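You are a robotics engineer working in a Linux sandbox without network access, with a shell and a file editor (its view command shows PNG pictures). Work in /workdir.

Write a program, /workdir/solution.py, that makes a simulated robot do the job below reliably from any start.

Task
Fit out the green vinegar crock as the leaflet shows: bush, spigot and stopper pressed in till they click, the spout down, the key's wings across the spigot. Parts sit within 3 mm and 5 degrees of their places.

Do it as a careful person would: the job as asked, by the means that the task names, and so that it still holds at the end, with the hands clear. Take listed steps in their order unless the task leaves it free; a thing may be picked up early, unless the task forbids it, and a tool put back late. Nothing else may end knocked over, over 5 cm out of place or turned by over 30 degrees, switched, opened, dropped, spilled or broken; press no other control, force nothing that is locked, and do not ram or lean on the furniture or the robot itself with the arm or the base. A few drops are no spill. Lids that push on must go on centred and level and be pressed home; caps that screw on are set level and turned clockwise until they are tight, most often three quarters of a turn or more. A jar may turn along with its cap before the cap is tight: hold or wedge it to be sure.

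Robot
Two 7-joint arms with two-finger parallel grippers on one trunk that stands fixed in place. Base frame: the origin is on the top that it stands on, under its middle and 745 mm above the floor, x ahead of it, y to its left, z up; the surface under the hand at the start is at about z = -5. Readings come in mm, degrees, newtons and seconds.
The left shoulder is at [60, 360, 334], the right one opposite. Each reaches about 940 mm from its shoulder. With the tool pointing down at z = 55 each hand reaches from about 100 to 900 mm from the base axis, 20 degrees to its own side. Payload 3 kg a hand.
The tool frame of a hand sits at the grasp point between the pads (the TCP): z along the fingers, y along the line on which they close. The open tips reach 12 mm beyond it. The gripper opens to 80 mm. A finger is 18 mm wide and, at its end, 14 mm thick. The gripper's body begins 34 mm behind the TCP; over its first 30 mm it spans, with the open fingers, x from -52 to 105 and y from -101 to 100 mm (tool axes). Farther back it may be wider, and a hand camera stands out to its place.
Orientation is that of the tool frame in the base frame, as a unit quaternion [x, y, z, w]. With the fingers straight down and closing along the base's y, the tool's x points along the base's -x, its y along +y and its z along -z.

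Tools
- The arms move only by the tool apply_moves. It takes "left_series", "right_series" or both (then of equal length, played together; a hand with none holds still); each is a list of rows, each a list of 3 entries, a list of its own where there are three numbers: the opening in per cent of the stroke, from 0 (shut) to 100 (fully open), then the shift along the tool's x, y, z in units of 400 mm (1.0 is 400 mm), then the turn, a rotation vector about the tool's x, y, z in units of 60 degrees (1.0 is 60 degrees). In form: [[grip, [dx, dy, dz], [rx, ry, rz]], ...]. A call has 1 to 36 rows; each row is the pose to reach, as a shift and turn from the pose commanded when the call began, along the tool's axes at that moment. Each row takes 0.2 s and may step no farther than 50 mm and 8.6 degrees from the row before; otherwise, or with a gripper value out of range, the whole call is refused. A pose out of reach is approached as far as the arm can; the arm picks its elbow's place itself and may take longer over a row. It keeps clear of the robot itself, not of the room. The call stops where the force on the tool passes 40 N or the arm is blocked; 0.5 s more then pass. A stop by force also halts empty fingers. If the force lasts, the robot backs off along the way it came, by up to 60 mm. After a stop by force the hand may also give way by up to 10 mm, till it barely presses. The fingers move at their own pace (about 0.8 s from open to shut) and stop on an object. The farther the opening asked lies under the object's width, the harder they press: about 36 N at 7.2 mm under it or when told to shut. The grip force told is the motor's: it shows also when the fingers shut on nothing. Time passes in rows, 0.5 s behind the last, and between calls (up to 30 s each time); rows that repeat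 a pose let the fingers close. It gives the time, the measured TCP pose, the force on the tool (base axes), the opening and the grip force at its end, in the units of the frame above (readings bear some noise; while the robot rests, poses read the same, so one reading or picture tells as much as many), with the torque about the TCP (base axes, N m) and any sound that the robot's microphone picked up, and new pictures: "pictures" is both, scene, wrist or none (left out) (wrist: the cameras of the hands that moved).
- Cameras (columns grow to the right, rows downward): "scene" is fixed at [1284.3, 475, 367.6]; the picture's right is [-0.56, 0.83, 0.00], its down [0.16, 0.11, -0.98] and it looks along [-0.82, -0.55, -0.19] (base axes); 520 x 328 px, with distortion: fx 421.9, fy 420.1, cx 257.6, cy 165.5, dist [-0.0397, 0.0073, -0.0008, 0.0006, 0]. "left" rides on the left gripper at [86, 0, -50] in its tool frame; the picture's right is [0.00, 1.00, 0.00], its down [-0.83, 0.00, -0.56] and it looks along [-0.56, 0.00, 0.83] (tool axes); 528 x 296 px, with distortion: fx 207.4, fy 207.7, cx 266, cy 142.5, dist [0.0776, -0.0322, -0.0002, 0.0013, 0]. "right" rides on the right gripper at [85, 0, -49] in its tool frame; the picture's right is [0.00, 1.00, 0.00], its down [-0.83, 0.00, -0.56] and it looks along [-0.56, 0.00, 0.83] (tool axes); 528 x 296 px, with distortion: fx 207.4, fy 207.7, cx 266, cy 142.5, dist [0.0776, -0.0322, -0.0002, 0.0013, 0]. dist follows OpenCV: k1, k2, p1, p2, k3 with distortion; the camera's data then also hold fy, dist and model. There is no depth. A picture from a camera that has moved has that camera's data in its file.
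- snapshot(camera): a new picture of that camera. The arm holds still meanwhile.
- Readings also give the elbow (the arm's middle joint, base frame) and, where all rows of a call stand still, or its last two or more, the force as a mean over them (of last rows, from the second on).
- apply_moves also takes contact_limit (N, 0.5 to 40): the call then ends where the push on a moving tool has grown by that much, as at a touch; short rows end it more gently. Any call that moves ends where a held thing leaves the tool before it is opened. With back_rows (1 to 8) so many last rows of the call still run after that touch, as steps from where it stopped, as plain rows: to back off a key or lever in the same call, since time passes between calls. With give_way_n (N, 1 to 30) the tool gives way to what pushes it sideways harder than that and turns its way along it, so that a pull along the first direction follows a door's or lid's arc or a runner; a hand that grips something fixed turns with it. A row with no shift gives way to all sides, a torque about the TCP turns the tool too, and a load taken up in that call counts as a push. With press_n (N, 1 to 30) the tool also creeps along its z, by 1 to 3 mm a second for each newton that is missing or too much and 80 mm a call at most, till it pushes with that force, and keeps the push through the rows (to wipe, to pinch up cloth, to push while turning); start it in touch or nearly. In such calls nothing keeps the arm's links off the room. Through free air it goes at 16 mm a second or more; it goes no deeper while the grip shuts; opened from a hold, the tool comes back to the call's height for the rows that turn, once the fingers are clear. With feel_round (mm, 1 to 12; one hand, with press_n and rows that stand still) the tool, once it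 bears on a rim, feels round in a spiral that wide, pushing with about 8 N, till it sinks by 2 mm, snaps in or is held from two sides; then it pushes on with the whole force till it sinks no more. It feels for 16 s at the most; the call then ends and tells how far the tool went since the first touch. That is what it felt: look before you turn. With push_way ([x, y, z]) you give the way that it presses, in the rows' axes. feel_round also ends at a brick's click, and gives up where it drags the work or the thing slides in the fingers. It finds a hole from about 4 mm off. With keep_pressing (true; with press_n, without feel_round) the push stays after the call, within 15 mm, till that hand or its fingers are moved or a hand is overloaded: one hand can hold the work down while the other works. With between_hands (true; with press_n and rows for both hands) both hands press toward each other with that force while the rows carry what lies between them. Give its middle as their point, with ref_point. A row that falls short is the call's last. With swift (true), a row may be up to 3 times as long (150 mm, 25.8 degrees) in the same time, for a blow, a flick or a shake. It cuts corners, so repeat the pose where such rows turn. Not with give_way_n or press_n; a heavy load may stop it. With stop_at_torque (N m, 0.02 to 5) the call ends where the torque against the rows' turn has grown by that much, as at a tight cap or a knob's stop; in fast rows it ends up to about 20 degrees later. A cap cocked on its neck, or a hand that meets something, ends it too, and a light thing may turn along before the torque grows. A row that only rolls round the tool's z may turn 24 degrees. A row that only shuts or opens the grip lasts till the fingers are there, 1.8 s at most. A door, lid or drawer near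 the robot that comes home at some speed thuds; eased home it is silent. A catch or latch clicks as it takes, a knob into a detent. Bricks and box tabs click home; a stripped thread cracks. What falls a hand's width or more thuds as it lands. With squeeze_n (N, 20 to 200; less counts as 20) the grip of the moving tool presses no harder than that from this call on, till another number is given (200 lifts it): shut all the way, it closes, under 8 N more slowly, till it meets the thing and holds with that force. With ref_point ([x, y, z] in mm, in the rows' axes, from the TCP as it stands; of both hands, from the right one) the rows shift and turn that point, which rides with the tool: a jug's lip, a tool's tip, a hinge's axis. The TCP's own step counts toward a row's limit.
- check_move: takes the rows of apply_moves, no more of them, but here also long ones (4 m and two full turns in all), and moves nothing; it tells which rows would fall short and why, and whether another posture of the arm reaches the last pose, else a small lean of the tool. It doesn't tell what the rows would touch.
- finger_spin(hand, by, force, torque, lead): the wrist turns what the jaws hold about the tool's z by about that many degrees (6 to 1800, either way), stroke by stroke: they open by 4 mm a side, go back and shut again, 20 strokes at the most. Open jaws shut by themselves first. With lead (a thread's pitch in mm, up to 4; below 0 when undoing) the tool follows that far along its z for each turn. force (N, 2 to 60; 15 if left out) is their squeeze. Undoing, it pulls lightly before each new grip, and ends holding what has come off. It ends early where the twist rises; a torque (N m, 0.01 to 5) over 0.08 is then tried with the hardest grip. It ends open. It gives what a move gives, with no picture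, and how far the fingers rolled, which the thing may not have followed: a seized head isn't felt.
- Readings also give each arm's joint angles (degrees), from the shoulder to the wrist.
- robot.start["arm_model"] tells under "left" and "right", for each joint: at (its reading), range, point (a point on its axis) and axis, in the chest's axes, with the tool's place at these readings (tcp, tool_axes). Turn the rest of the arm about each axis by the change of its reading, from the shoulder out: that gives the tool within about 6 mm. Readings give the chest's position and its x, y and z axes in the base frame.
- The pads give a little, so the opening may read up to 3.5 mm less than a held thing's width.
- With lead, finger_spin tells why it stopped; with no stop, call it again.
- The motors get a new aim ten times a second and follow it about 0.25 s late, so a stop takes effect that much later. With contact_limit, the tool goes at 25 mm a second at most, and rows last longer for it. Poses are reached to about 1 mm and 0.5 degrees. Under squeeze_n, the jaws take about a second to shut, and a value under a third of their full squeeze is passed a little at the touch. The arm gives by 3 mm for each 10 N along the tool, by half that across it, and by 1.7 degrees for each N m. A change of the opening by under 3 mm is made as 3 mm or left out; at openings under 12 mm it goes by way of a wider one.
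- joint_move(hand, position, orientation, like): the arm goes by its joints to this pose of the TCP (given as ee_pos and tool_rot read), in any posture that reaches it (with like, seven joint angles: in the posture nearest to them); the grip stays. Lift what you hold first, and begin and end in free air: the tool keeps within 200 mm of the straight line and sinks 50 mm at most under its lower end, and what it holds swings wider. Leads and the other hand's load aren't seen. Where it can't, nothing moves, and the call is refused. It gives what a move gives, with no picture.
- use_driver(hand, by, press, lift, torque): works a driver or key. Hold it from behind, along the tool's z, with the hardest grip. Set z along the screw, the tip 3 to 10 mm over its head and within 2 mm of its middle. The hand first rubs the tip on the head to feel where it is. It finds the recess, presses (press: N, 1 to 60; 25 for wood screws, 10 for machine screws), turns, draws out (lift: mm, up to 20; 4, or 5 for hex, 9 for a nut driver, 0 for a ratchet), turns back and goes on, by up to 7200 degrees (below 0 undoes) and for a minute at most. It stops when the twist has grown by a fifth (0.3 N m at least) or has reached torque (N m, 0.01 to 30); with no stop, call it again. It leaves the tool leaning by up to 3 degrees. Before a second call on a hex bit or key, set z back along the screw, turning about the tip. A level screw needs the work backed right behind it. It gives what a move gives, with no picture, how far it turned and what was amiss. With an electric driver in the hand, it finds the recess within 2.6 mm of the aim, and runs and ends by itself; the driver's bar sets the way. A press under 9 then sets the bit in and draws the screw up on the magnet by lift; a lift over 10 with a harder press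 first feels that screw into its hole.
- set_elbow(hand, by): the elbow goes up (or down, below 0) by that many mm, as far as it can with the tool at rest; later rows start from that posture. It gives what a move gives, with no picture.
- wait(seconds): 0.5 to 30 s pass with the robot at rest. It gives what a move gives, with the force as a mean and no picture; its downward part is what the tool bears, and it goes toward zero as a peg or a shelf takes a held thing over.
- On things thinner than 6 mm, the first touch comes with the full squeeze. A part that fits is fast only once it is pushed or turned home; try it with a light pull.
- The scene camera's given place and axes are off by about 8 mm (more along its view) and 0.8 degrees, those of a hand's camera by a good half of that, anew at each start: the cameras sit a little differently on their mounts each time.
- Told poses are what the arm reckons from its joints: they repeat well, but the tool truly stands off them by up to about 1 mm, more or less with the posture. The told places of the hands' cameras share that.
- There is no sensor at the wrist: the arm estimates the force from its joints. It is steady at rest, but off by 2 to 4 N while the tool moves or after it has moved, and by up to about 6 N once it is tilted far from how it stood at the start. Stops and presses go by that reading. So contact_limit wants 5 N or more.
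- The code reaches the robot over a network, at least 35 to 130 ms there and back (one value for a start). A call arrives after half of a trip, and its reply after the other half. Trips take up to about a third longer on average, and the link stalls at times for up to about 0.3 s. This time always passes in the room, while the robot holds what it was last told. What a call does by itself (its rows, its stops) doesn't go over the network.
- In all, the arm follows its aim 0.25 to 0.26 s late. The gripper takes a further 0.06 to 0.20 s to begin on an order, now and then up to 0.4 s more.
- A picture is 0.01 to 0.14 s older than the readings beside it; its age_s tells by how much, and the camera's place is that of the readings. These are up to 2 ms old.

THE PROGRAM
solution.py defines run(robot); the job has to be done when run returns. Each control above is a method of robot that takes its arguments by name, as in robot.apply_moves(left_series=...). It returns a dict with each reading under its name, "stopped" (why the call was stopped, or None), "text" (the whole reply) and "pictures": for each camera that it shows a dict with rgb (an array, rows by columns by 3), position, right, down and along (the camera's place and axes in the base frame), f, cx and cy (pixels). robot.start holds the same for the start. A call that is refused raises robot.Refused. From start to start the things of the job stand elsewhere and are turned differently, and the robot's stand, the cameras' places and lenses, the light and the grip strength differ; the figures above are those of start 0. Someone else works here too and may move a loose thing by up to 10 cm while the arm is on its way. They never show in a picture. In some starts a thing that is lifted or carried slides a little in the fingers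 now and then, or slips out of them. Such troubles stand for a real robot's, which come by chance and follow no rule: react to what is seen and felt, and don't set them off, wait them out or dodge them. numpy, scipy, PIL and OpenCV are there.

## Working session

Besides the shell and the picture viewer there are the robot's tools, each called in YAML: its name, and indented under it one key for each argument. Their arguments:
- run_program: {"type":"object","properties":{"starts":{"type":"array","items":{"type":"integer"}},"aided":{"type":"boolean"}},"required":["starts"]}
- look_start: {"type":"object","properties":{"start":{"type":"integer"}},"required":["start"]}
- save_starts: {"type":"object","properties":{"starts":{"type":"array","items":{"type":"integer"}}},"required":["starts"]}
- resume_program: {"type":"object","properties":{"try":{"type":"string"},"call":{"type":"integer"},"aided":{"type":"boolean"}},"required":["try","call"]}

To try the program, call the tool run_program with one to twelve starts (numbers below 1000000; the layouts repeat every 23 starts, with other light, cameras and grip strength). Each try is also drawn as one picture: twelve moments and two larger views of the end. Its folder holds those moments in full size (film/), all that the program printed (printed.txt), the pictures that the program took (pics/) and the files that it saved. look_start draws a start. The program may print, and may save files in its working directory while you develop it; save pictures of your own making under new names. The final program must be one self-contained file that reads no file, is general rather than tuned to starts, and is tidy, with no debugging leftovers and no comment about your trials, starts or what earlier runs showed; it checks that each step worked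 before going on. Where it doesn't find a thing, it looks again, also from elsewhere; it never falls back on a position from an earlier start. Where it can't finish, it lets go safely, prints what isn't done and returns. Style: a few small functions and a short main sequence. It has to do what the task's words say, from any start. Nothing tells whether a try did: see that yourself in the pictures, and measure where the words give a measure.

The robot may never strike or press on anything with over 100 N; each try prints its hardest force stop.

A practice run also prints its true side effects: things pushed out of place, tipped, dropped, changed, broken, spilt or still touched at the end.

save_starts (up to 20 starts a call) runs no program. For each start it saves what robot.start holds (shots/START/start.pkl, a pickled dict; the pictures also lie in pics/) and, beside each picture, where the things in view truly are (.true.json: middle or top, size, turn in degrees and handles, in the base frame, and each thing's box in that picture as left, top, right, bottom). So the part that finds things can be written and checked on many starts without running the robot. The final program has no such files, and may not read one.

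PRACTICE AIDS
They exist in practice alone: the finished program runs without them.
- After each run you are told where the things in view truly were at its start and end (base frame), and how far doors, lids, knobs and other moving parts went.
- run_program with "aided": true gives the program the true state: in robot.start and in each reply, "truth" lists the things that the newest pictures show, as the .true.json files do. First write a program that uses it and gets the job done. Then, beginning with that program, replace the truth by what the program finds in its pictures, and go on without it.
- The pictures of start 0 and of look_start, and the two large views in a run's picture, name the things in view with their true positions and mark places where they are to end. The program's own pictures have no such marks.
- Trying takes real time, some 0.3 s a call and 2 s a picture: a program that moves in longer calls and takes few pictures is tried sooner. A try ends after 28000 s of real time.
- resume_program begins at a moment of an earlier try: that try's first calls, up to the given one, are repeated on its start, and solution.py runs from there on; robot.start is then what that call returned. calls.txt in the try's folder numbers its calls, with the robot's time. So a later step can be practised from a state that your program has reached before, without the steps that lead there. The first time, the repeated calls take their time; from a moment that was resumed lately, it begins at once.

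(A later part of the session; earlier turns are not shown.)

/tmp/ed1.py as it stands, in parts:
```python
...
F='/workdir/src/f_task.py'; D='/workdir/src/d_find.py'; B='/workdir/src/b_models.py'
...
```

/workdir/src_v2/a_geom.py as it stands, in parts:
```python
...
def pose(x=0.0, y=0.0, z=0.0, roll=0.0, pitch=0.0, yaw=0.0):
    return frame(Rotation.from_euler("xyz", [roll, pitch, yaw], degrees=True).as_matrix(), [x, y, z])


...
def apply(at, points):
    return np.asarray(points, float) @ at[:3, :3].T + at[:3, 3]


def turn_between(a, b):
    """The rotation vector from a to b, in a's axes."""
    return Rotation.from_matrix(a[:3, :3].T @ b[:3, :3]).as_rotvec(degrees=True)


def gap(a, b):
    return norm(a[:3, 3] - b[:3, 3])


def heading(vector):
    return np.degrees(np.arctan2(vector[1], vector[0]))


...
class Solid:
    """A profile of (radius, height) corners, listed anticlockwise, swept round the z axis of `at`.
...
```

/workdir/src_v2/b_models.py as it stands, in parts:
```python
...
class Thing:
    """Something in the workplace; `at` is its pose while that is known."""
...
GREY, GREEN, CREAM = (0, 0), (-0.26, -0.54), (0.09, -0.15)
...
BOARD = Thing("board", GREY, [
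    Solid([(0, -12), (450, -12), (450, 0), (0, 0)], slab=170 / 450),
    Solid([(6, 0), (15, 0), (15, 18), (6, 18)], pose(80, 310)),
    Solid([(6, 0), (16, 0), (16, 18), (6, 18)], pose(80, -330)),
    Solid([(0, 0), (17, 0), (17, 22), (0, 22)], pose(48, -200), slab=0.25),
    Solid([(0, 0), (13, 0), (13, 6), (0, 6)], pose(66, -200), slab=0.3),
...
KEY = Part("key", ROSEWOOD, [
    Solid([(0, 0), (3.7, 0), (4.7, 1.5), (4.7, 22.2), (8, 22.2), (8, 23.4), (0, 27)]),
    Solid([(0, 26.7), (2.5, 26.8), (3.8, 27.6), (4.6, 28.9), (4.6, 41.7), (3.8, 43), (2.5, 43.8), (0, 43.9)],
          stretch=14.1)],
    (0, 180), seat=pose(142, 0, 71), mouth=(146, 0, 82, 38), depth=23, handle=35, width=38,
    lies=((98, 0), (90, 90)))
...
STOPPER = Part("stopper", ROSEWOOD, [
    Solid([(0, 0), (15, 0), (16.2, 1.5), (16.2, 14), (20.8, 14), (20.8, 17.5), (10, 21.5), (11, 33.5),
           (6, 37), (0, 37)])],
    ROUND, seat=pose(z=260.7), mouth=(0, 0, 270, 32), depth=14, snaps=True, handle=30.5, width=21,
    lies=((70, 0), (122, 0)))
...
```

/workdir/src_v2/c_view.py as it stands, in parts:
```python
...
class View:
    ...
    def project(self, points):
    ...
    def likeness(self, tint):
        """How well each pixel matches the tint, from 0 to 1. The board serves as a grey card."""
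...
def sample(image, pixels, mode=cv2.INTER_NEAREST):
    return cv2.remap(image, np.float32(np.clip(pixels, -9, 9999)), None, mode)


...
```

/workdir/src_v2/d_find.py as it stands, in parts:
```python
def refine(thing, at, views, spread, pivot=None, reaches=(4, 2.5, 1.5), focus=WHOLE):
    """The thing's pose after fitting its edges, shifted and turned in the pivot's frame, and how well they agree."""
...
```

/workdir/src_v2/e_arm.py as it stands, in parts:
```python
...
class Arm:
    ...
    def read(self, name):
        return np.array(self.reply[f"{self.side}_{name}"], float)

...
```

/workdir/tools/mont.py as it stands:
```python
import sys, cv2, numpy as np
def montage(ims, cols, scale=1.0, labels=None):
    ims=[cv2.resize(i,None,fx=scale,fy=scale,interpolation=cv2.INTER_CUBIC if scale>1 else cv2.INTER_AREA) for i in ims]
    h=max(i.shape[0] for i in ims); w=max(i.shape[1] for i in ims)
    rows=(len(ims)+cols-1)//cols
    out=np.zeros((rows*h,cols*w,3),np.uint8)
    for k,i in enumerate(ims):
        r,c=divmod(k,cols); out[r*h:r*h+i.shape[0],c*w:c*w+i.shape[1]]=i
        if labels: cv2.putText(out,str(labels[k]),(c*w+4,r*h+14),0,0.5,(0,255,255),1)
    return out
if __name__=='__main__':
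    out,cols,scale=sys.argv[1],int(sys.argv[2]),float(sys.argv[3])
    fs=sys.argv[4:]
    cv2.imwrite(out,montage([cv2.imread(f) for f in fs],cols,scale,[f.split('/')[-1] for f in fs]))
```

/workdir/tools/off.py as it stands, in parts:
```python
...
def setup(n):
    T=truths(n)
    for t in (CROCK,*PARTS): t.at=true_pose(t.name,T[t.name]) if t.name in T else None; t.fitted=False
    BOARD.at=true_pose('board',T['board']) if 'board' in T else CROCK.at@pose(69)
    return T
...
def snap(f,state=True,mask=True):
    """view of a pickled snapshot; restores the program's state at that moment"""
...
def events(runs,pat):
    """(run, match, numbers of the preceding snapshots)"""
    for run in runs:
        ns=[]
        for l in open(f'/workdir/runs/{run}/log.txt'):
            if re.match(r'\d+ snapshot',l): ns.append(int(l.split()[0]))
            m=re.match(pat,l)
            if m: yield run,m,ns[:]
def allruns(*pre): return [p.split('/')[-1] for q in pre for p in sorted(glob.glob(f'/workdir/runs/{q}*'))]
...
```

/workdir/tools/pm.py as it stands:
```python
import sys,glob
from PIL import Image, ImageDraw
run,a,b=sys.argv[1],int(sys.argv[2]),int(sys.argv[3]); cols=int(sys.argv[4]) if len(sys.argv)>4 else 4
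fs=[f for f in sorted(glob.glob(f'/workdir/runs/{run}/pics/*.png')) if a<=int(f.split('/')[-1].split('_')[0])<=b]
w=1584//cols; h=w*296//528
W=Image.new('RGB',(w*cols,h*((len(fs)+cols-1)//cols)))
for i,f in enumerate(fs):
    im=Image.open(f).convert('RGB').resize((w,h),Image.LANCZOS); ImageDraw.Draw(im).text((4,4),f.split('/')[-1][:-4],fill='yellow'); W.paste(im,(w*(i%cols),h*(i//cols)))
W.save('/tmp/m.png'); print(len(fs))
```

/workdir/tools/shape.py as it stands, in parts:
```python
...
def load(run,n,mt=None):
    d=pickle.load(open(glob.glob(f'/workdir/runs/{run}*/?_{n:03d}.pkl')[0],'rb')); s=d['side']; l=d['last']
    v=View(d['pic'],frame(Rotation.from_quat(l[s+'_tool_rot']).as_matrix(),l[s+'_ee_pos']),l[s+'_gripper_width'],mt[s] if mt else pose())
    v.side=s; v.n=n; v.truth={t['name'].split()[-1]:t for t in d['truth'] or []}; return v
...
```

View /tmp/m.png

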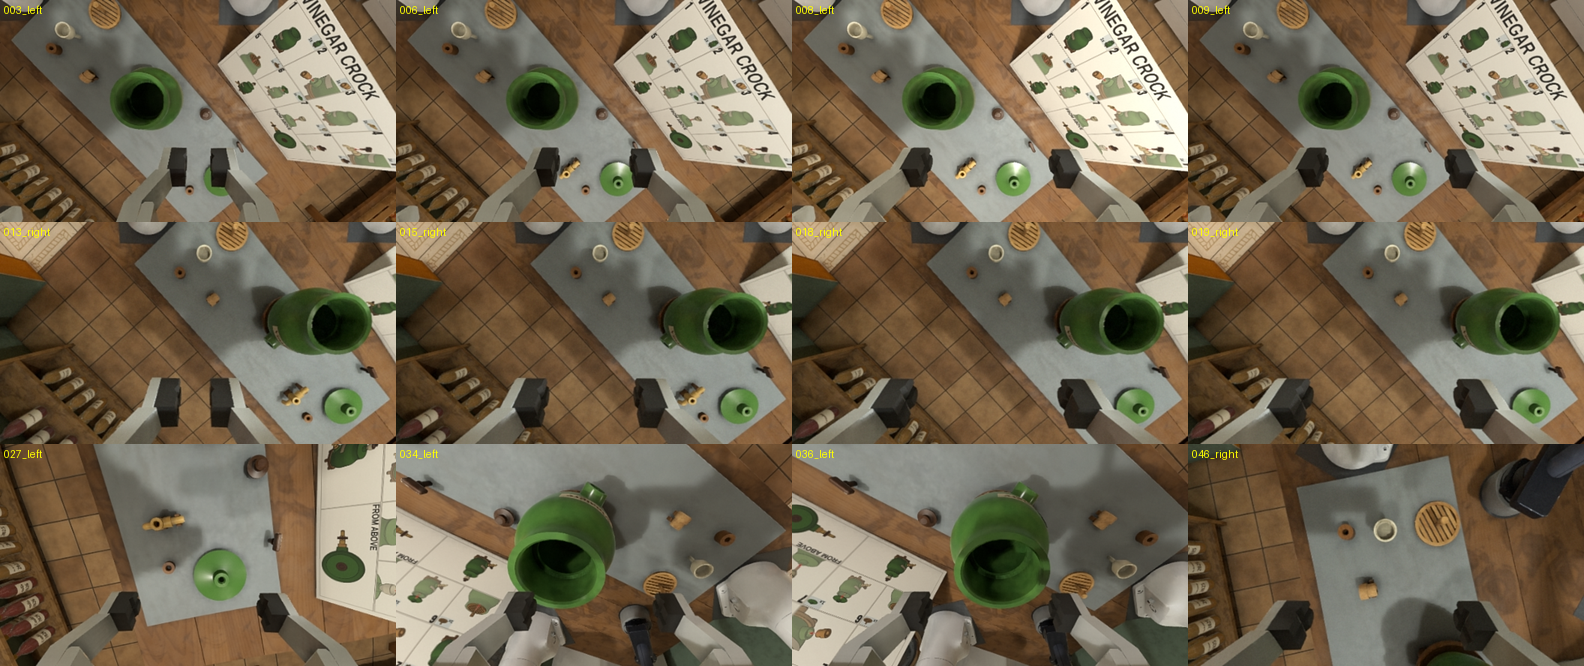

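```bash
cd /workdir && cat tools/off.py; cat /tmp/c3.py; ls runs | grep -E "start(4|27|50|73|96)$"; python3 tools/pm.py 065_start96 340 480 5
```

```text
import sys; sys.path.insert(0,'/workdir/tools')
from shape import *
import shape
_BASE=list(CROCK.model)
class R:
    def __init__(s,n): s.start=pickle.load(open(f'/workdir/shots/{n}/start.pkl','rb'))
def mkarms(n):
    r=R(n); l,rr=Arm(r,'left'),Arm(r,'right'); l.other,rr.other=rr,l; return l,rr
def truths(n):
    T={}
    for f in glob.glob(f'/workdir/shots/{n}/pics/*.true.json'):
        for t in json.load(open(f))['things']:
            k=t['name'].split()[-1]
            if k=='board' and 'crock' not in t['name']: continue
            if t['name'] in ('spigot key','round wooden grate','stoneware lid','filling cup','cork bush','boxwood spigot','knobbed stopper','stoneware crock','leaflet','crock parts board'): T[k]=t
    return T
def setup(n):
    T=truths(n)
    for t in (CROCK,*PARTS): t.at=true_pose(t.name,T[t.name]) if t.name in T else None; t.fitted=False
    BOARD.at=true_pose('board',T['board']) if 'board' in T else CROCK.at@pose(69)
    return T
THINGS={t.name:t for t in (BOARD,CROCK,*PARTS)}
NAMES=('spigot key','round wooden grate','stoneware lid','filling cup','cork bush','boxwood spigot','knobbed stopper','stoneware crock','crock parts board')
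def snap(f,state=True,mask=True):
    """view of a pickled snapshot; restores the program's state at that moment"""
    if not f.endswith('.pkl'): r,n=f.split(':'); f=glob.glob(f'/workdir/runs/{r}/?_{int(n):03d}.pkl')[0]
    d=pickle.load(open(f,'rb')); s=d['side']; l=d['last']; st=d['state']
    if state:
        for k,a in st['at'].items(): THINGS[k].at=a
        CROCK.model=_BASE+[Solid(s.profile,q.seat@s.at,s.slab,s.stretch) for q in PARTS if q.name in st.get('fitted',()) for s in q.model]
        for p in PARTS: p.fitted=p.name in st.get('fitted',()); p.sticks=inv(CROCK.at)@p.at if p.name in st['started'] and p.at is not None else None
    ld=THINGS.get(st['load'])
    v=View(d['pic'],frame(Rotation.from_quat(l[s+'_tool_rot']).as_matrix(),l[s+'_ee_pos']),l[s+'_gripper_width'],pose() if st['mount'] is None else st['mount'],ld if mask else None,st['hold'])
    v.side=s; v.n=int(f[-7:-4]); v.truth={t['name'].split()[-1]:t for t in d['truth'] or [] if t['name'] in NAMES}; v.ld=ld; v.hold=st['hold']; v.mount=st['mount']; v.f=f; v.last=l; return v
def snaps(run): return sorted(glob.glob(f'/workdir/runs/{run}/?_*.pkl'),key=lambda f:f[-7:])
import re
def events(runs,pat):
    """(run, match, numbers of the preceding snapshots)"""
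    for run in runs:
        ns=[]
        for l in open(f'/workdir/runs/{run}/log.txt'):
            if re.match(r'\d+ snapshot',l): ns.append(int(l.split()[0]))
            m=re.match(pat,l)
            if m: yield run,m,ns[:]
def allruns(*pre): return [p.split('/')[-1] for q in pre for p in sorted(glob.glob(f'/workdir/runs/{q}*'))]
def plot(sets,out='/workdir/v/f3.png'):
    im=np.full((480,1000,3),255,np.uint8)
    for f in (lambda p:(int(270-p[1]*.38),int(400-p[0]*.38)),lambda p:(int(640+p[0]*.38),int(400-p[2]*.38))):
        for t in (BOARD,CROCK,*PARTS):
            if t.at is not None:
                for p in apply(t.at,t.cloud[::3]): cv2.circle(im,f(p),0,(0,120,0))
        for S,c in zip(sets,((255,0,0),(0,0,255),(0,170,200),(150,150,150))):
            for s in S: cv2.circle(im,f(s),int(s[3]*.38),c,1,cv2.LINE_AA)
    cv2.imwrite(out,im)
exec(open('/workdir/tools/off.py').read())
for run,m,ns in events(['063_start91'],'# CHECK hover lid'):
    v=[snap(f'{run}:{n}') for n in ns[-2:]]
    at=track(LID,v); print(None if at is None else apply(at,[0,0,20]), v[0].truth['lid']['centre'], v[0].truth['lid']['tilt'])
for name in ('lid','grate'):
  for run,m,ns in events(allruns('062'),'# CHECK nominal '+name):
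    v=[snap(f'{run}:{n}') for n in ns[-2:]]; P=THINGS[name]; P.at=CROCK.at@P.seat
    at=track(P,v); print('   ',None if at is None else (at-P.at)[:3,3].round(1))
007_start4
022_start4
032_start27
046_start50
052_start73
065_start96
29
```

View /tmp/m.png

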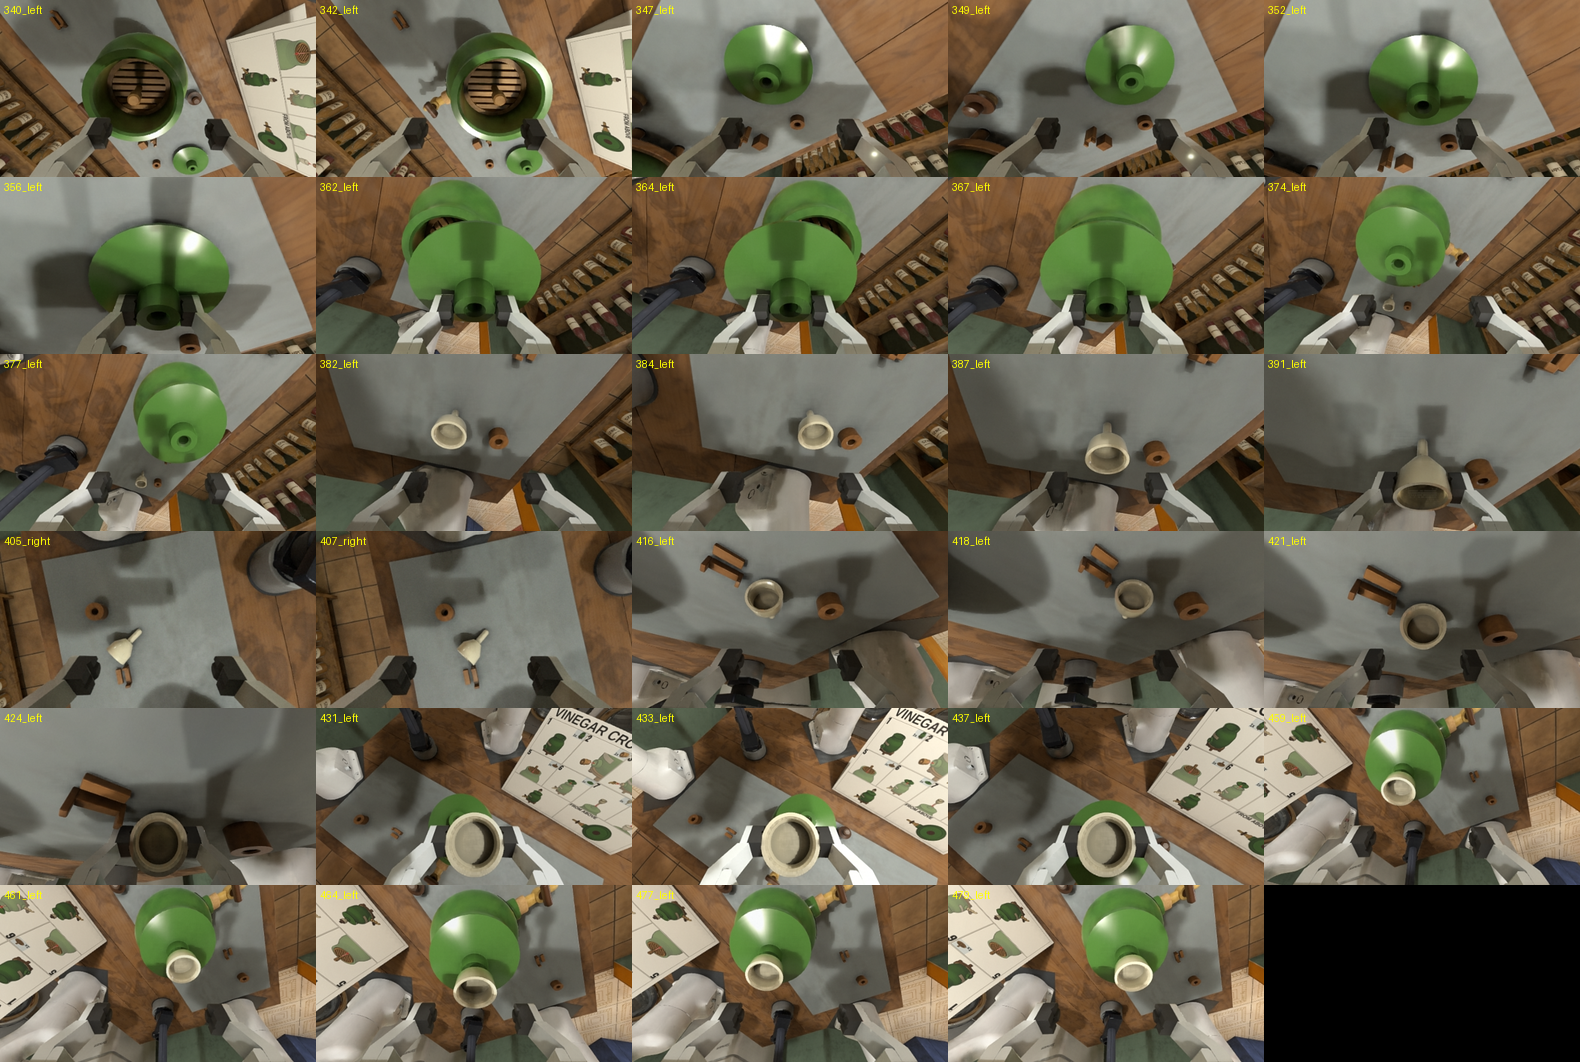

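View /workdir/runs/065_start96/film.png

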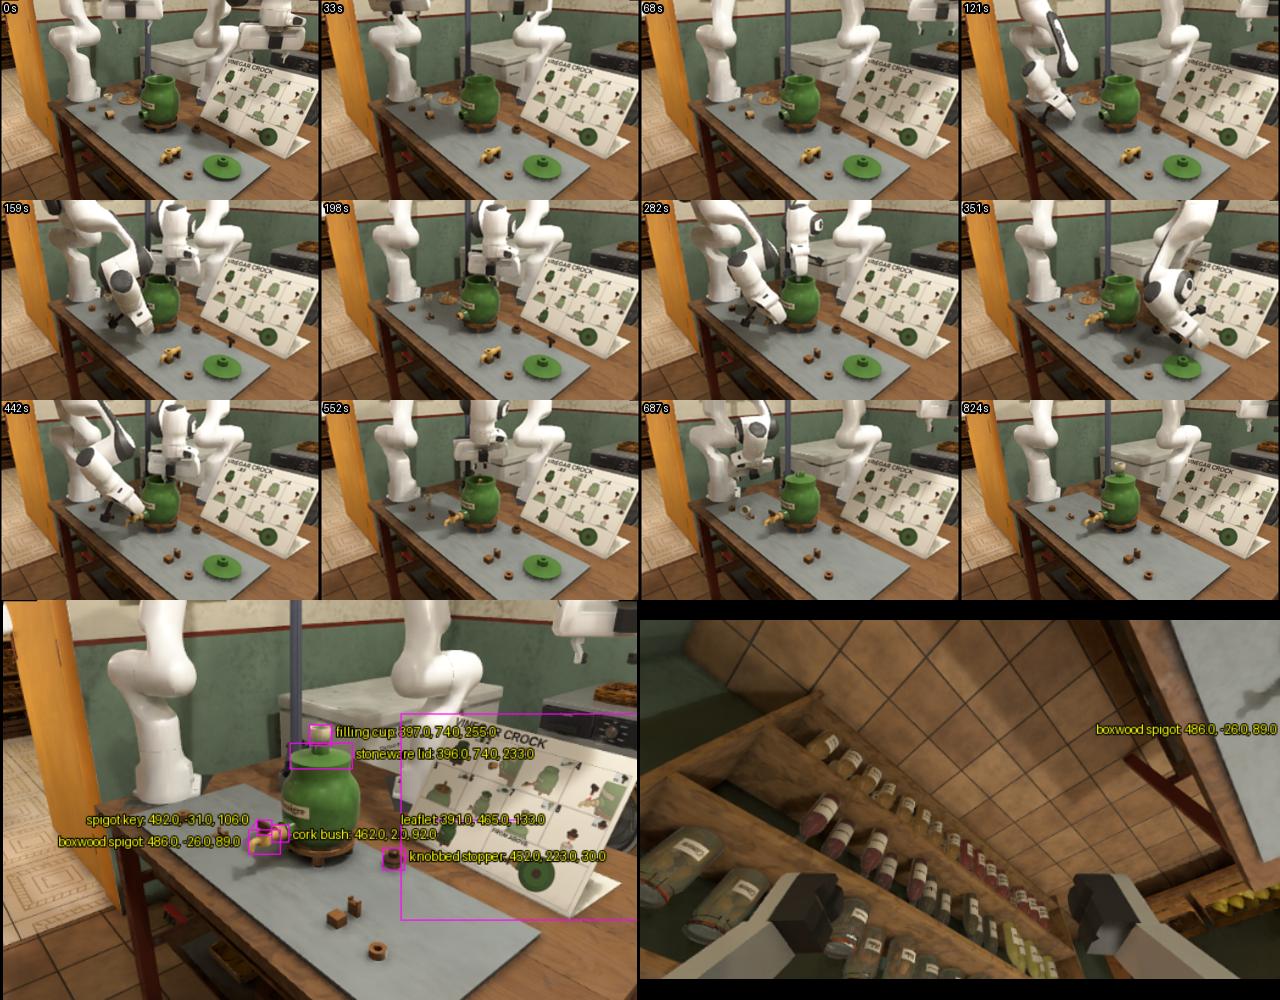

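```bash
cd /workdir && cat tools/shape.py | head -20; cat runs/065_start96/pics/027_left.json; cat runs/065_start96/pics/000_left.json; grep -hE "find stopper|survey stopper|plan stopper" -A0 runs/046_start50/log.txt runs/032_start27/log.txt; grep -A1 "===== stopper" runs/0[4-6]*/log.txt | grep cost | awk '{print $NF}' | sort -n | tr '\n' ' '
```

```text
import sys,pickle,glob; sys.path.insert(0,'/workdir/tools')
from mont import montage
note=print
from scipy.optimize import least_squares
for f in ('a_geom','b_models','c_view','d_find','e_arm','f_task','y_truth'): exec(open(f'/workdir/src/{f}.py').read())
def mount(x): return frame(Rotation.from_rotvec(x[3:],degrees=True).as_matrix(),x[:3])
def oldview(n,x,run='005_start2'):
    d=pickle.load(open(f'/workdir/runs/{run}/{n}.pkl','rb')); return View(d['pic'],frame(d['pose'][1],d['pose'][0]),80,mount(np.array(x)))
def draw(v,items,size=330,pad=8):
    P=[]
    for model,at in items:
        p,a=outline(model,at,v.eye,[i for i in items if i[0] is not model]); P.append(v.project(apply(at,p)))
    lo=P[0].min(0).clip(0,[528,296]); hi=P[0].max(0).clip(0,[528,296]); c=(lo+hi)/2; h=(hi-lo).max()/2+pad; s=size/2/h
    M=np.array([[s,0,size/2-s*c[0]],[0,s,size/2-s*c[1]]])
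    im=cv2.warpAffine(np.ascontiguousarray(v.lens['rgb'][:,:,::-1]),M,(size,size),flags=cv2.INTER_CUBIC); im=(255*(im/255.)**0.7).astype(np.uint8)
    for q in np.concatenate(P): cv2.circle(im,tuple(int(t) for t in np.round((q.clip(-999,999)@M[:,:2].T+M[:,2])*8)),6,(255,0,255),-1,cv2.LINE_AA,3)
    return im
def shapefit(build,par,views,free,reaches=(5,3,2,1.5,1.5),prior=3):
    """build(par)->(model, pose or list of poses per view)"""
    par=dict(par)
{"position": [601.6, 174.3, 364.2], "right": [-0.4985, 0.8669, 0.0027], "down": [0.8528, 0.4897, 0.1816], "along": [0.1561, 0.0929, -0.9834], "f": 207.4, "cx": 266.0, "cy": 142.5, "fy": 207.7, "dist": [0.0776, -0.0322, -0.0002, 0.0013, 0], "model": "radial", "age_s": 0.029}{"position": [458.0, 422.4, 394.6], "right": [-0.0019, 1.0, -0.0023], "down": [0.8257, 0.0029, 0.5641], "along": [0.5641, -0.0008, -0.8257], "f": 207.4, "cx": 266.0, "cy": 142.5, "fy": 207.7, "dist": [0.0776, -0.0322, -0.0002, 0.0013, 0], "model": "radial", "age_s": 0.036}# find stopper 1.4
# CHECK survey stopper err [-2.1 -0.   0.4] tilt 0
--
# plan stopper left 60.0 plan_grasp 21 True
--
# find stopper 1.43
# CHECK survey stopper err [-0.5 -0.8  0.6] tilt 0
--
# plan stopper left 10.0 plan_grasp 4
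88.57 94.02 107.66 108.36 111.46 111.94 115.12 115.92 116.54 119.52 121.69 122.68 123.48 124.23 124.27 126.18 128.31 128.98 129.02 129.31 130.45 130.57 130.73 131.37 131.38 140.16 146.8 149.02 149.11 150.81 151.13 151.3 153.8 153.88 154.01 154.34 156.11 161.12 163.15 163.53 164.14 168.19 176.99 177.6 179.75 181.97 183.57 185.07 185.23 209.24 237.94 239.21 255.46 
```

save_starts:
  starts: [96,101]

```text
shots/96: start.pkl, pics/000_scene.true.json, pics/000_right.true.json, pics/000_left.true.json
shots/101: start.pkl, pics/000_scene.true.json, pics/000_right.true.json, pics/000_left.true.json
```

```bash
cd /workdir && cat > /tmp/l1.py <<'E'
exec(open('/workdir/tools/off.py').read())
for n in list(range(23))+[96]:
    T=setup(n); L=T.get('leaflet'); B=inv(BOARD.at)
    print(n, 'board',BOARD.at[:2,3].round(),round(heading(BOARD.at[:3,0])),'leaflet', None if L is None else (apply(B,L['centre']).round(), round(L['yaw']-90-heading(BOARD.at[:3,0])), L.get('size'), L.get('tilt')), 'stopper', None if STOPPER.at is None else apply(B,STOPPER.at[:3,3]).round()[:2], 'key', None if KEY.at is None else apply(B,KEY.at[:3,3]).round()[:2])
print(L)
E
python3 /tmp/l1.py
```

```text
0 board [ 493. -107.] -9 leaflet (array([-314.,  260.,  120.]), -3, [420.0, 193.0, 265.0], 0) stopper [-154.  165.] key [ 18. 418.]
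1 board [529. -47.] -7 leaflet None stopper [-81. 131.] key [ 13. 392.]
2 board [512. -60.] -12 leaflet (array([-290.,  248.,  121.]), 2, [420.0, 193.0, 265.0], 0) stopper [-140.  167.] key [128. 314.]
3 board [530. -58.] -7 leaflet (array([-333.,  241.,  121.]), -6, [420.0, 193.0, 265.0], 0) stopper [-138.  223.] key [ 57. 363.]
4 board [443.  22.] -48 leaflet (array([-363.,  259.,  120.]), -4, [420.0, 193.0, 265.0], 0) stopper [-143.  141.] key [-157.  296.]
5 board [453.  12.] -51 leaflet (array([-341.,  306.,  121.]), 10, [420.0, 193.0, 265.0], 0) stopper [-51. 165.] key [ 42. 280.]
6 board [435.  41.] -46 leaflet (array([-340.,  274.,  121.]), 3, [420.0, 193.0, 265.0], 0) stopper [-101.  210.] key [ -9. 248.]
7 board [460.  31.] -34 leaflet (array([-319.,  261.,  121.]), -3, [420.0, 193.0, 265.0], 0) stopper [-103.  217.] key [153. 362.]
8 board [425.  15.] -43 leaflet (array([-312.,  339.,  120.]), -1, [420.0, 193.0, 265.0], 0) stopper [-150.  161.] key [ 44. 295.]
9 board [486. -77.] -14 leaflet (array([-325.,  307.,  120.]), 6, [420.0, 193.0, 265.0], 0) stopper [-62. 198.] key [-117.  303.]
10 board [ 514. -203.] -2 leaflet None stopper [-134.  182.] key [-62. 288.]
11 board [465.   7.] -45 leaflet (array([-306.,  282.,  120.]), 1, [420.0, 193.0, 265.0], 0) stopper [-107.  204.] key [123. 284.]
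12 board [491. -59.] -12 leaflet (array([-309.,  262.,  121.]), 0, [420.0, 193.0, 265.0], 0) stopper [-111. -126.] key [158. 275.]
13 board [510.  17.] -8 leaflet (array([-305.,  317.,  121.]), 5, [420.0, 193.0, 265.0], 0) stopper [-144.  149.] key [152. 354.]
14 board [ 505. -198.] -1 leaflet None stopper [-72. 229.] key [107. 266.]
15 board [505. -45.] -15 leaflet None stopper [-133.  207.] key [162. 289.]
16 board [396.  56.] -38 leaflet (array([-308.,  343.,  121.]), 0, [420.0, 193.0, 265.0], 0) stopper [-116.  194.] key [-43. 417.]
17 board [ 497. -214.] -4 leaflet None stopper [-110.  209.] key [ 88. 352.]
18 board [ 465. -167.] -12 leaflet None stopper [-72. 123.] key [-77. 230.]
19 board [451. -10.] -49 leaflet (array([-372.,  235.,  120.]), -7, [420.0, 193.0, 265.0], 0) stopper [-100.  128.] key [ 42. 255.]
20 board [446.  20.] -49 leaflet (array([-337.,  247.,  121.]), 15, [420.0, 193.0, 265.0], 0) stopper [-136.  215.] key [-145.  293.]
21 board [441.   3.] -46 leaflet (array([-369.,  295.,  121.]), -14, [420.0, 193.0, 265.0], 0) stopper [-50. 125.] key [148. 318.]
22 board [474. -81.] -13 leaflet None stopper [-63. 155.] key [140. 358.]
96 board [443.  22.] -48 leaflet (array([-364.,  258.,  121.]), -4, [420.0, 193.0, 265.0], 0) stopper [-143.  141.] key [-157.  296.]
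{'name': 'leaflet', 'centre': [391.0, 465.0, 133.0], 'size': [420.0, 193.0, 265.0], 'yaw': 38.0, 'tilt': 0, 'foot_top_z': [0.0, 265.0], 'box': [240, -16, 550, 115]}
```

```bash
cd /workdir && cat > /tmp/l2.py <<'E'
exec(open('/workdir/tools/off.py').read())
def leaf(h=305,tilt=30): return [Solid([(0,0),(210,0),(210,h),(0,h)],pose(pitch=-tilt),slab=0.008)]
ims=[]
for run in allruns('062'):
    ns=next(events([run],'# CHECK survey'))[2]
    V=[snap(f'{run}:{n}') for n in (ns[3],ns[7],*ns[8:])]
    L=None
    for v in V:
        for t in pickle.load(open(v.f,'rb'))['truth']:
            if t['name']=='leaflet': L=t
    at=pose(*L['centre'][:2],L['foot_top_z'][0],yaw=L['yaw']-90)@pose(95)
    v=V[0]; im=np.ascontiguousarray(v.lens['rgb'][:,:,::-1])
    for q in v.project(apply(at,leaf()[0].edges[:,0])): cv2.circle(im,tuple(int(t) for t in np.round(q.clip(-999,999))),1,(255,0,255),-1)
    px=v.project(apply(at@pose(pitch=-30),[(0,y,z) for y in range(-190,191,10) for z in range(20,280,10)]))
    ok=sample(v.clear,px[None])[0]>0; tt=sample(v.tint,px[None])[0][ok]
    snap(f'{run}:{ns[-1]}')
    top=v.project(apply(BOARD.at, np.mgrid[-168:169:8, -448:449:8, :1].reshape(3, -1).T)); okb=sample(v.clear,top[None])[0]>0
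    print(run,ok.mean().round(2),(np.median(tt,0)-np.median(sample(v.tint,top[None])[0][okb],0)).round(3), [round((sample(u.clear,u.project(apply(at,leaf()[0].edges[:,0]))[None])).mean(),2) for u in V])
    ims.append(im)
cv2.imwrite('/tmp/m.png',np.vstack([np.hstack(ims[i:i+3]) for i in range(0,12,3)]))
E
python3 /tmp/l2.py | sed 's/np.float64//g'
```

```text
062_start81 0.95 [ 0.06 -0.03] [(0.69), (0.43), (0.34), (0.36), (0.42), (0.0)]
062_start82 1.0 [ 0.05 -0.02] [(0.65), (0.38), (0.33), (0.35), (0.31), (0.0)]
062_start85 0.93 [ 0.06 -0.03] [(0.69), (0.24), (0.38), (0.34), (0.37), (0.0)]
062_start86 0.82 [ 0.07 -0.02] [(0.6), (0.54), (0.32), (0.32), (0.37), (0.0)]
062_start87 0.93 [ 0.07 -0.04] [(0.65), (0.47), (0.38), (0.31), (0.35), (0.0)]
062_start88 1.0 [ 0.06 -0.02] [(0.83), (0.41), (0.32), (0.4), (0.4), (0.04)]
062_start89 0.99 [ 0.06 -0.02] [(0.81), (0.33), (0.31), (0.3), (0.34), (0.0)]
062_start90 0.97 [ 0.06 -0.03] [(0.69), (0.36), (0.35), (0.23), (0.26), (0.0)]
062_start91 0.83 [ 0.06 -0.04] [(0.6), (0.41), (0.33), (0.34), (0.41), (0.0)]
062_start92 0.85 [ 0.08 -0.06] [(0.61), (0.45), (0.3), (0.34), (0.42), (0.0)]
062_start93 0.9 [ 0.06 -0.01] [(0.63), (0.42), (0.31), (0.3), (0.34), (0.0)]
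062_start94 1.0 [ 0.07 -0.02] [(0.84), (0.48), (0.35), (0.37), (0.4), (0.0)]
```

View /tmp/m.png

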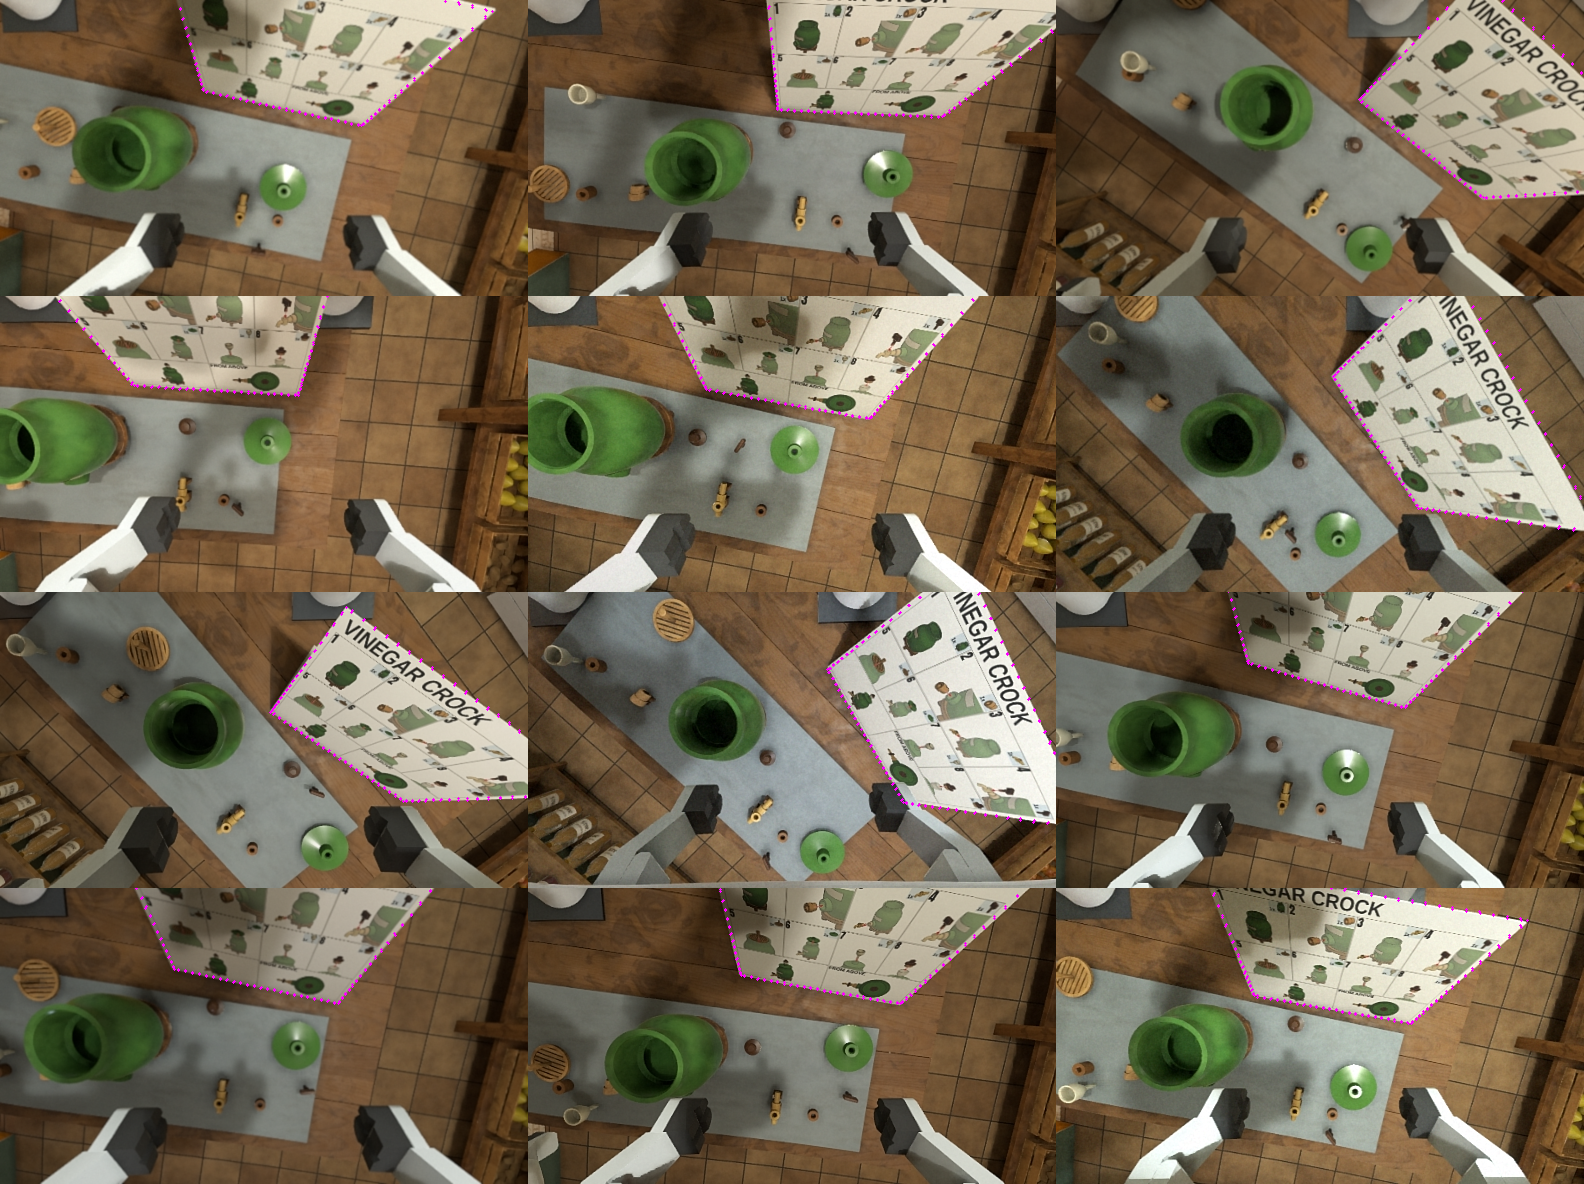

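```bash
cd /workdir && cat > /tmp/l3.py <<'E'
exec(open('/workdir/tools/off.py').read())
import time
LEAFLET=Thing("leaflet",GREY,[Solid([(0,0),(210,0),(210,305),(0,305)],pose(z=-12,pitch=-30),slab=0.008)])
def find_leaflet(views):
    starts = [BOARD.at @ pose(x, y, yaw=yaw) for x in (-200, -250, -300) for y in range(-420, 421, 60) for yaw in (-8, 8)]
    return sorted((refine(LEAFLET, at, views, [60, 60, 0, 0, 0, 15], reaches=(24, 12, 6, 2)) for at in starts), key=lambda f:-f[1])
R_=allruns(*sys.argv[1:])
for run in R_:
    try: ns=next(events([run],'# CHECK survey'))[2]
    except StopIteration: continue
    V=[snap(f'{run}:{n}') for n in (ns[3],ns[7],*ns[8:])]
    L=None
    for v in V:
        for t in pickle.load(open(v.f,'rb'))['truth']:
            if t['name']=='leaflet': L=t
    at=pose(*L['centre'][:2],L['foot_top_z'][0]+12,yaw=L['yaw']-90)@pose(95)
    t=time.time(); F=find_leaflet([V[0],V[2]]); t=time.time()-t
    good=[f for f in F if gap(f[0],at)<15]; bad=[f for f in F if gap(f[0],at)>=15]
    print(run,(inv(at)@F[0][0])[:3,3].round(),turn_between(at,F[0][0])[2].round(1),round(F[0][1],2),len(good),'bad',round(bad[0][1],2),round(t,1),flush=True)
E
(python3 /tmp/l3.py 062 046 > /tmp/a.txt & python3 /tmp/l3.py 051 047 > /tmp/b.txt; wait); cat /tmp/a.txt /tmp/b.txt
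```

```text
062_start81 [  42. -401.   -0.] 0.3 0.75 0 bad 0.75 2.5
062_start82 [-2. -1. -0.] 0.4 0.85 3 bad 0.54 2.7
062_start85 [ -53. -415.    0.] -0.0 0.85 2 bad 0.85 2.1
062_start86 [-133. -549.   -0.] 2.3 0.9 2 bad 0.9 2.7
062_start87 [ -89. -480.    0.] -2.6 0.81 3 bad 0.81 2.4
062_start88 [ 3. -3.  1.] 0.3 0.57 1 bad 0.54 2.4
062_start89 [-0. -3.  0.] -0.3 0.71 2 bad 0.49 2.9
062_start90 [-1. -4.  0.] -0.3 0.6 2 bad 0.5 2.4
062_start91 [-1. -0.  1.] -0.3 0.87 2 bad 0.7 2.7
062_start92 [ 1. -0. -0.] 0.1 0.77 1 bad 0.62 2.4
062_start93 [ 0. -1.  1.] -0.5 0.76 4 bad 0.69 2.4
062_start94 [ -93. -475.    0.] -2.0 0.88 1 bad 0.88 2.7
046_start30 [-1. -2.  0.] -0.4 0.82 3 bad 0.7 2.5
046_start42 [ 0.  1. -0.] 0.5 0.56 2 bad 0.54 2.6
046_start48 [  11. -416.    0.] -1.8 0.8 1 bad 0.8 2.4
046_start49 [-0.  2.  0.] 0.6 0.85 1 bad 0.59 2.3
046_start50 [  22. -422.   -0.] -0.7 0.68 4 bad 0.68 2.5
046_start51 [ 2. -0.  0.] -0.1 0.68 3 bad 0.49 2.6
046_start52 [ -45. -422.    0.] -2.6 0.75 2 bad 0.75 2.6
046_start53 [ -25. -424.    0.] 0.9 0.76 3 bad 0.76 2.7
051_start42 [ 0.  1. -0.] 0.5 0.58 2 bad 0.55 2.5
051_start54 [ 2. -2.  0.] -0.1 0.7 2 bad 0.66 2.4
051_start56 [-1. -1.  0.] 0.2 0.73 4 bad 0.71 3.3
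051_start62 [ -54. -451.    0.] 0.3 0.65 4 bad 0.65 2.3
051_start64 [-3.  2.  0.] -0.2 0.81 3 bad 0.65 3.2
051_start66 [ 0. -1.  0.] -0.3 0.56 2 bad 0.48 3.2
051_start67 [-0.  0.  0.] 0.0 0.53 1 bad 0.49 2.6
051_start68 [-1.  2.  1.] -0.3 0.69 2 bad 0.59 2.1
051_start69 [5. 1. 1.] 0.2 0.66 2 bad 0.6 2.9
051_start70 [-4.  2.  1.] 0.5 0.83 3 bad 0.57 2.5
051_start71 [ -90. -474.    1.] -2.0 0.8 1 bad 0.8 2.3
051_start72 [4. 5. 0.] 1.6 0.6 1 bad 0.6 2.6
047_start54 [ 2. -2.  0.] -0.1 0.68 3 bad 0.66 2.6
047_start55 [-0.  1.  1.] -0.1 0.59 3 bad 0.55 2.3
047_start56 [-1. -1.  0.] 0.2 0.73 4 bad 0.71 2.5
047_start57 [3. 1. 1.] 0.1 0.77 2 bad 0.74 2.4
047_start58 [  44. -402.   -0.] 0.1 0.79 0 bad 0.79 2.7
047_start59 [-2.  0.  0.] 0.6 0.77 3 bad 0.58 2.6
047_start60 [-128. -537.    0.] -1.1 0.81 3 bad 0.81 2.7
047_start61 [ -23. -435.    0.] 1.5 0.82 1 bad 0.82 2.6
047_start62 [ -54. -451.    0.] 0.4 0.65 4 bad 0.65 2.5
047_start63 [-134. -556.    1.] 2.0 0.85 2 bad 0.85 3.0
047_start64 [-4.  2.  0.] -0.2 0.81 3 bad 0.66 2.7
047_start65 [4. 4. 0.] 1.0 0.74 2 bad 0.57 2.6
```

```bash
cd /workdir && cat > /tmp/l3.py <<'E'
exec(open('/workdir/tools/off.py').read())
import time
LEAFLET=Thing("leaflet",(0.06,-0.03),[Solid([(0,0),(210,0),(210,305),(0,305)],pose(z=-12,pitch=-30),slab=0.008)])
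def find_leaflet(views):
    starts = [BOARD.at @ pose(x, y, yaw=yaw) for x in (-200, -250, -300) for y in range(-420, 421, 40) for yaw in (-12, 0, 12)]
    fits=[refine(LEAFLET, at, views, [60, 60, 0, 0, 0, 15], reaches=(24, 12, 6, 2)) for at in starts]
    face=np.array([(-0.577*z,y,z-12) for y in range(-210,211,20) for z in range(0,271,20)])
    def cover(at):
        return np.mean([sample(view.likeness(LEAFLET.tint),view.project(apply(at,face))[None]) for view in views])
    return sorted(((at,agree*cover(at)) for at,agree in fits), key=lambda f:-f[1])
R_=allruns(*sys.argv[1:])
for run in R_:
    try: ns=next(events([run],'# CHECK survey'))[2]
    except StopIteration: continue
    V=[snap(f'{run}:{n}') for n in (ns[3],ns[7],*ns[8:])]
    L=None
    for v in V:
        for t in pickle.load(open(v.f,'rb'))['truth']:
            if t['name']=='leaflet': L=t
    at=pose(*L['centre'][:2],L['foot_top_z'][0]+12,yaw=L['yaw']-90)@pose(95)
    t=time.time(); F=find_leaflet(V[:3]); t=time.time()-t
    good=[f for f in F if gap(f[0],at)<15]; bad=[f for f in F if gap(f[0],at)>=15]
    print(run,(inv(at)@F[0][0])[:3,3].round(),turn_between(at,F[0][0])[2].round(1),round(F[0][1],2),len(good),'bad',round(bad[0][1],2),(inv(at)@bad[0][0])[:2,3].round(),round(t,1),flush=True)
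E
(python3 /tmp/l3.py 062 046 > /tmp/a.txt & python3 /tmp/l3.py 051 047 > /tmp/b.txt; wait); cat /tmp/a.txt /tmp/b.txt
```

```text
062_start81 [-3.  0. -0.] 0.8 0.23 3 bad 0.14 [ -3. -47.] 8.0
062_start82 [-1.  2. -0.] 1.4 0.19 4 bad 0.14 [ -1. -56.] 8.3
062_start85 [ 2. -1.  0.] -0.5 0.17 5 bad 0.11 [  2. -61.] 7.5
062_start86 [-1.  2. -0.] 0.3 0.25 5 bad 0.12 [ -2. -47.] 8.0
062_start87 [-1.  0.  0.] -0.5 0.22 6 bad 0.12 [ -2. -46.] 8.3
062_start88 [ 3. -3.  1.] 0.2 0.19 5 bad 0.1 [  3. -57.] 8.2
062_start89 [-0. -2.  0.] -0.3 0.19 3 bad 0.09 [ -1. -50.] 7.5
062_start90 [-1. -2.  0.] 0.1 0.13 6 bad 0.08 [  39. -137.] 7.7
062_start91 [-1.  0.  1.] -0.3 0.22 4 bad 0.13 [-1. 58.] 7.6
062_start92 [ 1.  1. -0.] 0.8 0.14 6 bad 0.07 [  0. 126.] 8.0
062_start93 [-0.  1.  1.] -0.4 0.25 7 bad 0.14 [ -0. -51.] 7.7
062_start94 [ 1. -0.  0.] 0.2 0.21 4 bad 0.13 [ 0. 88.] 7.8
046_start30 [-0.  1.  0.] -0.2 0.24 7 bad 0.12 [ -1. -64.] 7.8
046_start42 [ 0. -0. -0.] 0.3 0.19 6 bad 0.1 [  0. -40.] 7.9
046_start48 [1. 2. 0.] 0.1 0.19 5 bad 0.11 [ 0. 26.] 7.7
046_start49 [-0.  2.  0.] 0.7 0.23 4 bad 0.14 [ -0. -20.] 8.1
046_start50 [-1. -1. -0.] -0.3 0.17 7 bad 0.08 [ -2. 138.] 7.9
046_start51 [ 2. -0.  0.] 0.0 0.17 5 bad 0.1 [ 1. 56.] 8.0
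046_start52 [-1. -0.  0.] 0.2 0.19 4 bad 0.14 [ -1. -53.] 8.0
046_start53 [ 2. -0.  0.] -0.4 0.26 6 bad 0.13 [  1. -61.] 8.4
051_start42 [ 0. -0. -0.] 0.3 0.22 6 bad 0.1 [-1. 34.] 8.3
051_start54 [ 2. -1.  0.] 0.1 0.21 6 bad 0.13 [  1. -58.] 7.8
051_start56 [-1. -1.  0.] 0.1 0.31 7 bad 0.18 [ -1. -59.] 7.7
051_start62 [-0. -2.  0.] -0.1 0.16 3 bad 0.12 [ -0. -62.] 8.1
051_start64 [-3.  0.  0.] -0.4 0.22 6 bad 0.14 [ -3. -50.] 8.3
051_start66 [ 1. -1.  0.] -0.3 0.21 3 bad 0.1 [ -0. -53.] 8.1
051_start67 [-1. -2.  0.] -0.5 0.19 5 bad 0.11 [ -1. -61.] 7.3
051_start68 [-0.  2.  1.] -0.3 0.23 4 bad 0.16 [ -0. -42.] 8.2
051_start69 [1. 4. 1.] 0.8 0.17 8 bad 0.07 [-1. 96.] 8.6
051_start70 [-3.  1.  1.] 0.4 0.16 5 bad 0.1 [-5. 72.] 7.9
051_start71 [ 2. -0.  1.] -0.2 0.26 4 bad 0.13 [ 1. 42.] 7.6
051_start72 [ 3. -3.  0.] 0.8 0.14 4 bad 0.08 [  1. 107.] 7.5
047_start54 [ 2. -1.  0.] 0.1 0.21 6 bad 0.13 [  1. -59.] 7.6
047_start55 [ 1. -0.  1.] -0.2 0.23 5 bad 0.1 [-2. 83.] 8.1
047_start56 [-1. -1.  0.] 0.1 0.3 7 bad 0.18 [ -1. -60.] 8.2
047_start57 [1. 1. 1.] 0.3 0.19 4 bad 0.11 [-49.   0.] 7.9
047_start58 [-1.  3. -0.] 0.3 0.19 3 bad 0.13 [-17.  12.] 8.3
047_start59 [-2.  1.  0.] 0.7 0.28 4 bad 0.18 [ -2. -56.] 8.3
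047_start60 [-1. -3.  0.] -0.5 0.27 5 bad 0.14 [ -1. -67.] 7.9
047_start61 [-5.  6.  0.] 0.4 0.19 7 bad 0.08 [  -4. -107.] 8.5
047_start62 [-0. -2.  0.] -0.1 0.15 3 bad 0.12 [ -0. -62.] 7.8
047_start63 [ 1. -3.  1.] -0.7 0.17 5 bad 0.12 [ 0. 77.] 8.3
047_start64 [-3.  0.  0.] -0.3 0.21 6 bad 0.12 [ -3. -45.] 8.3
047_start65 [3. 3. 0.] 0.5 0.23 4 bad 0.13 [ 3. 37.] 8.1
```

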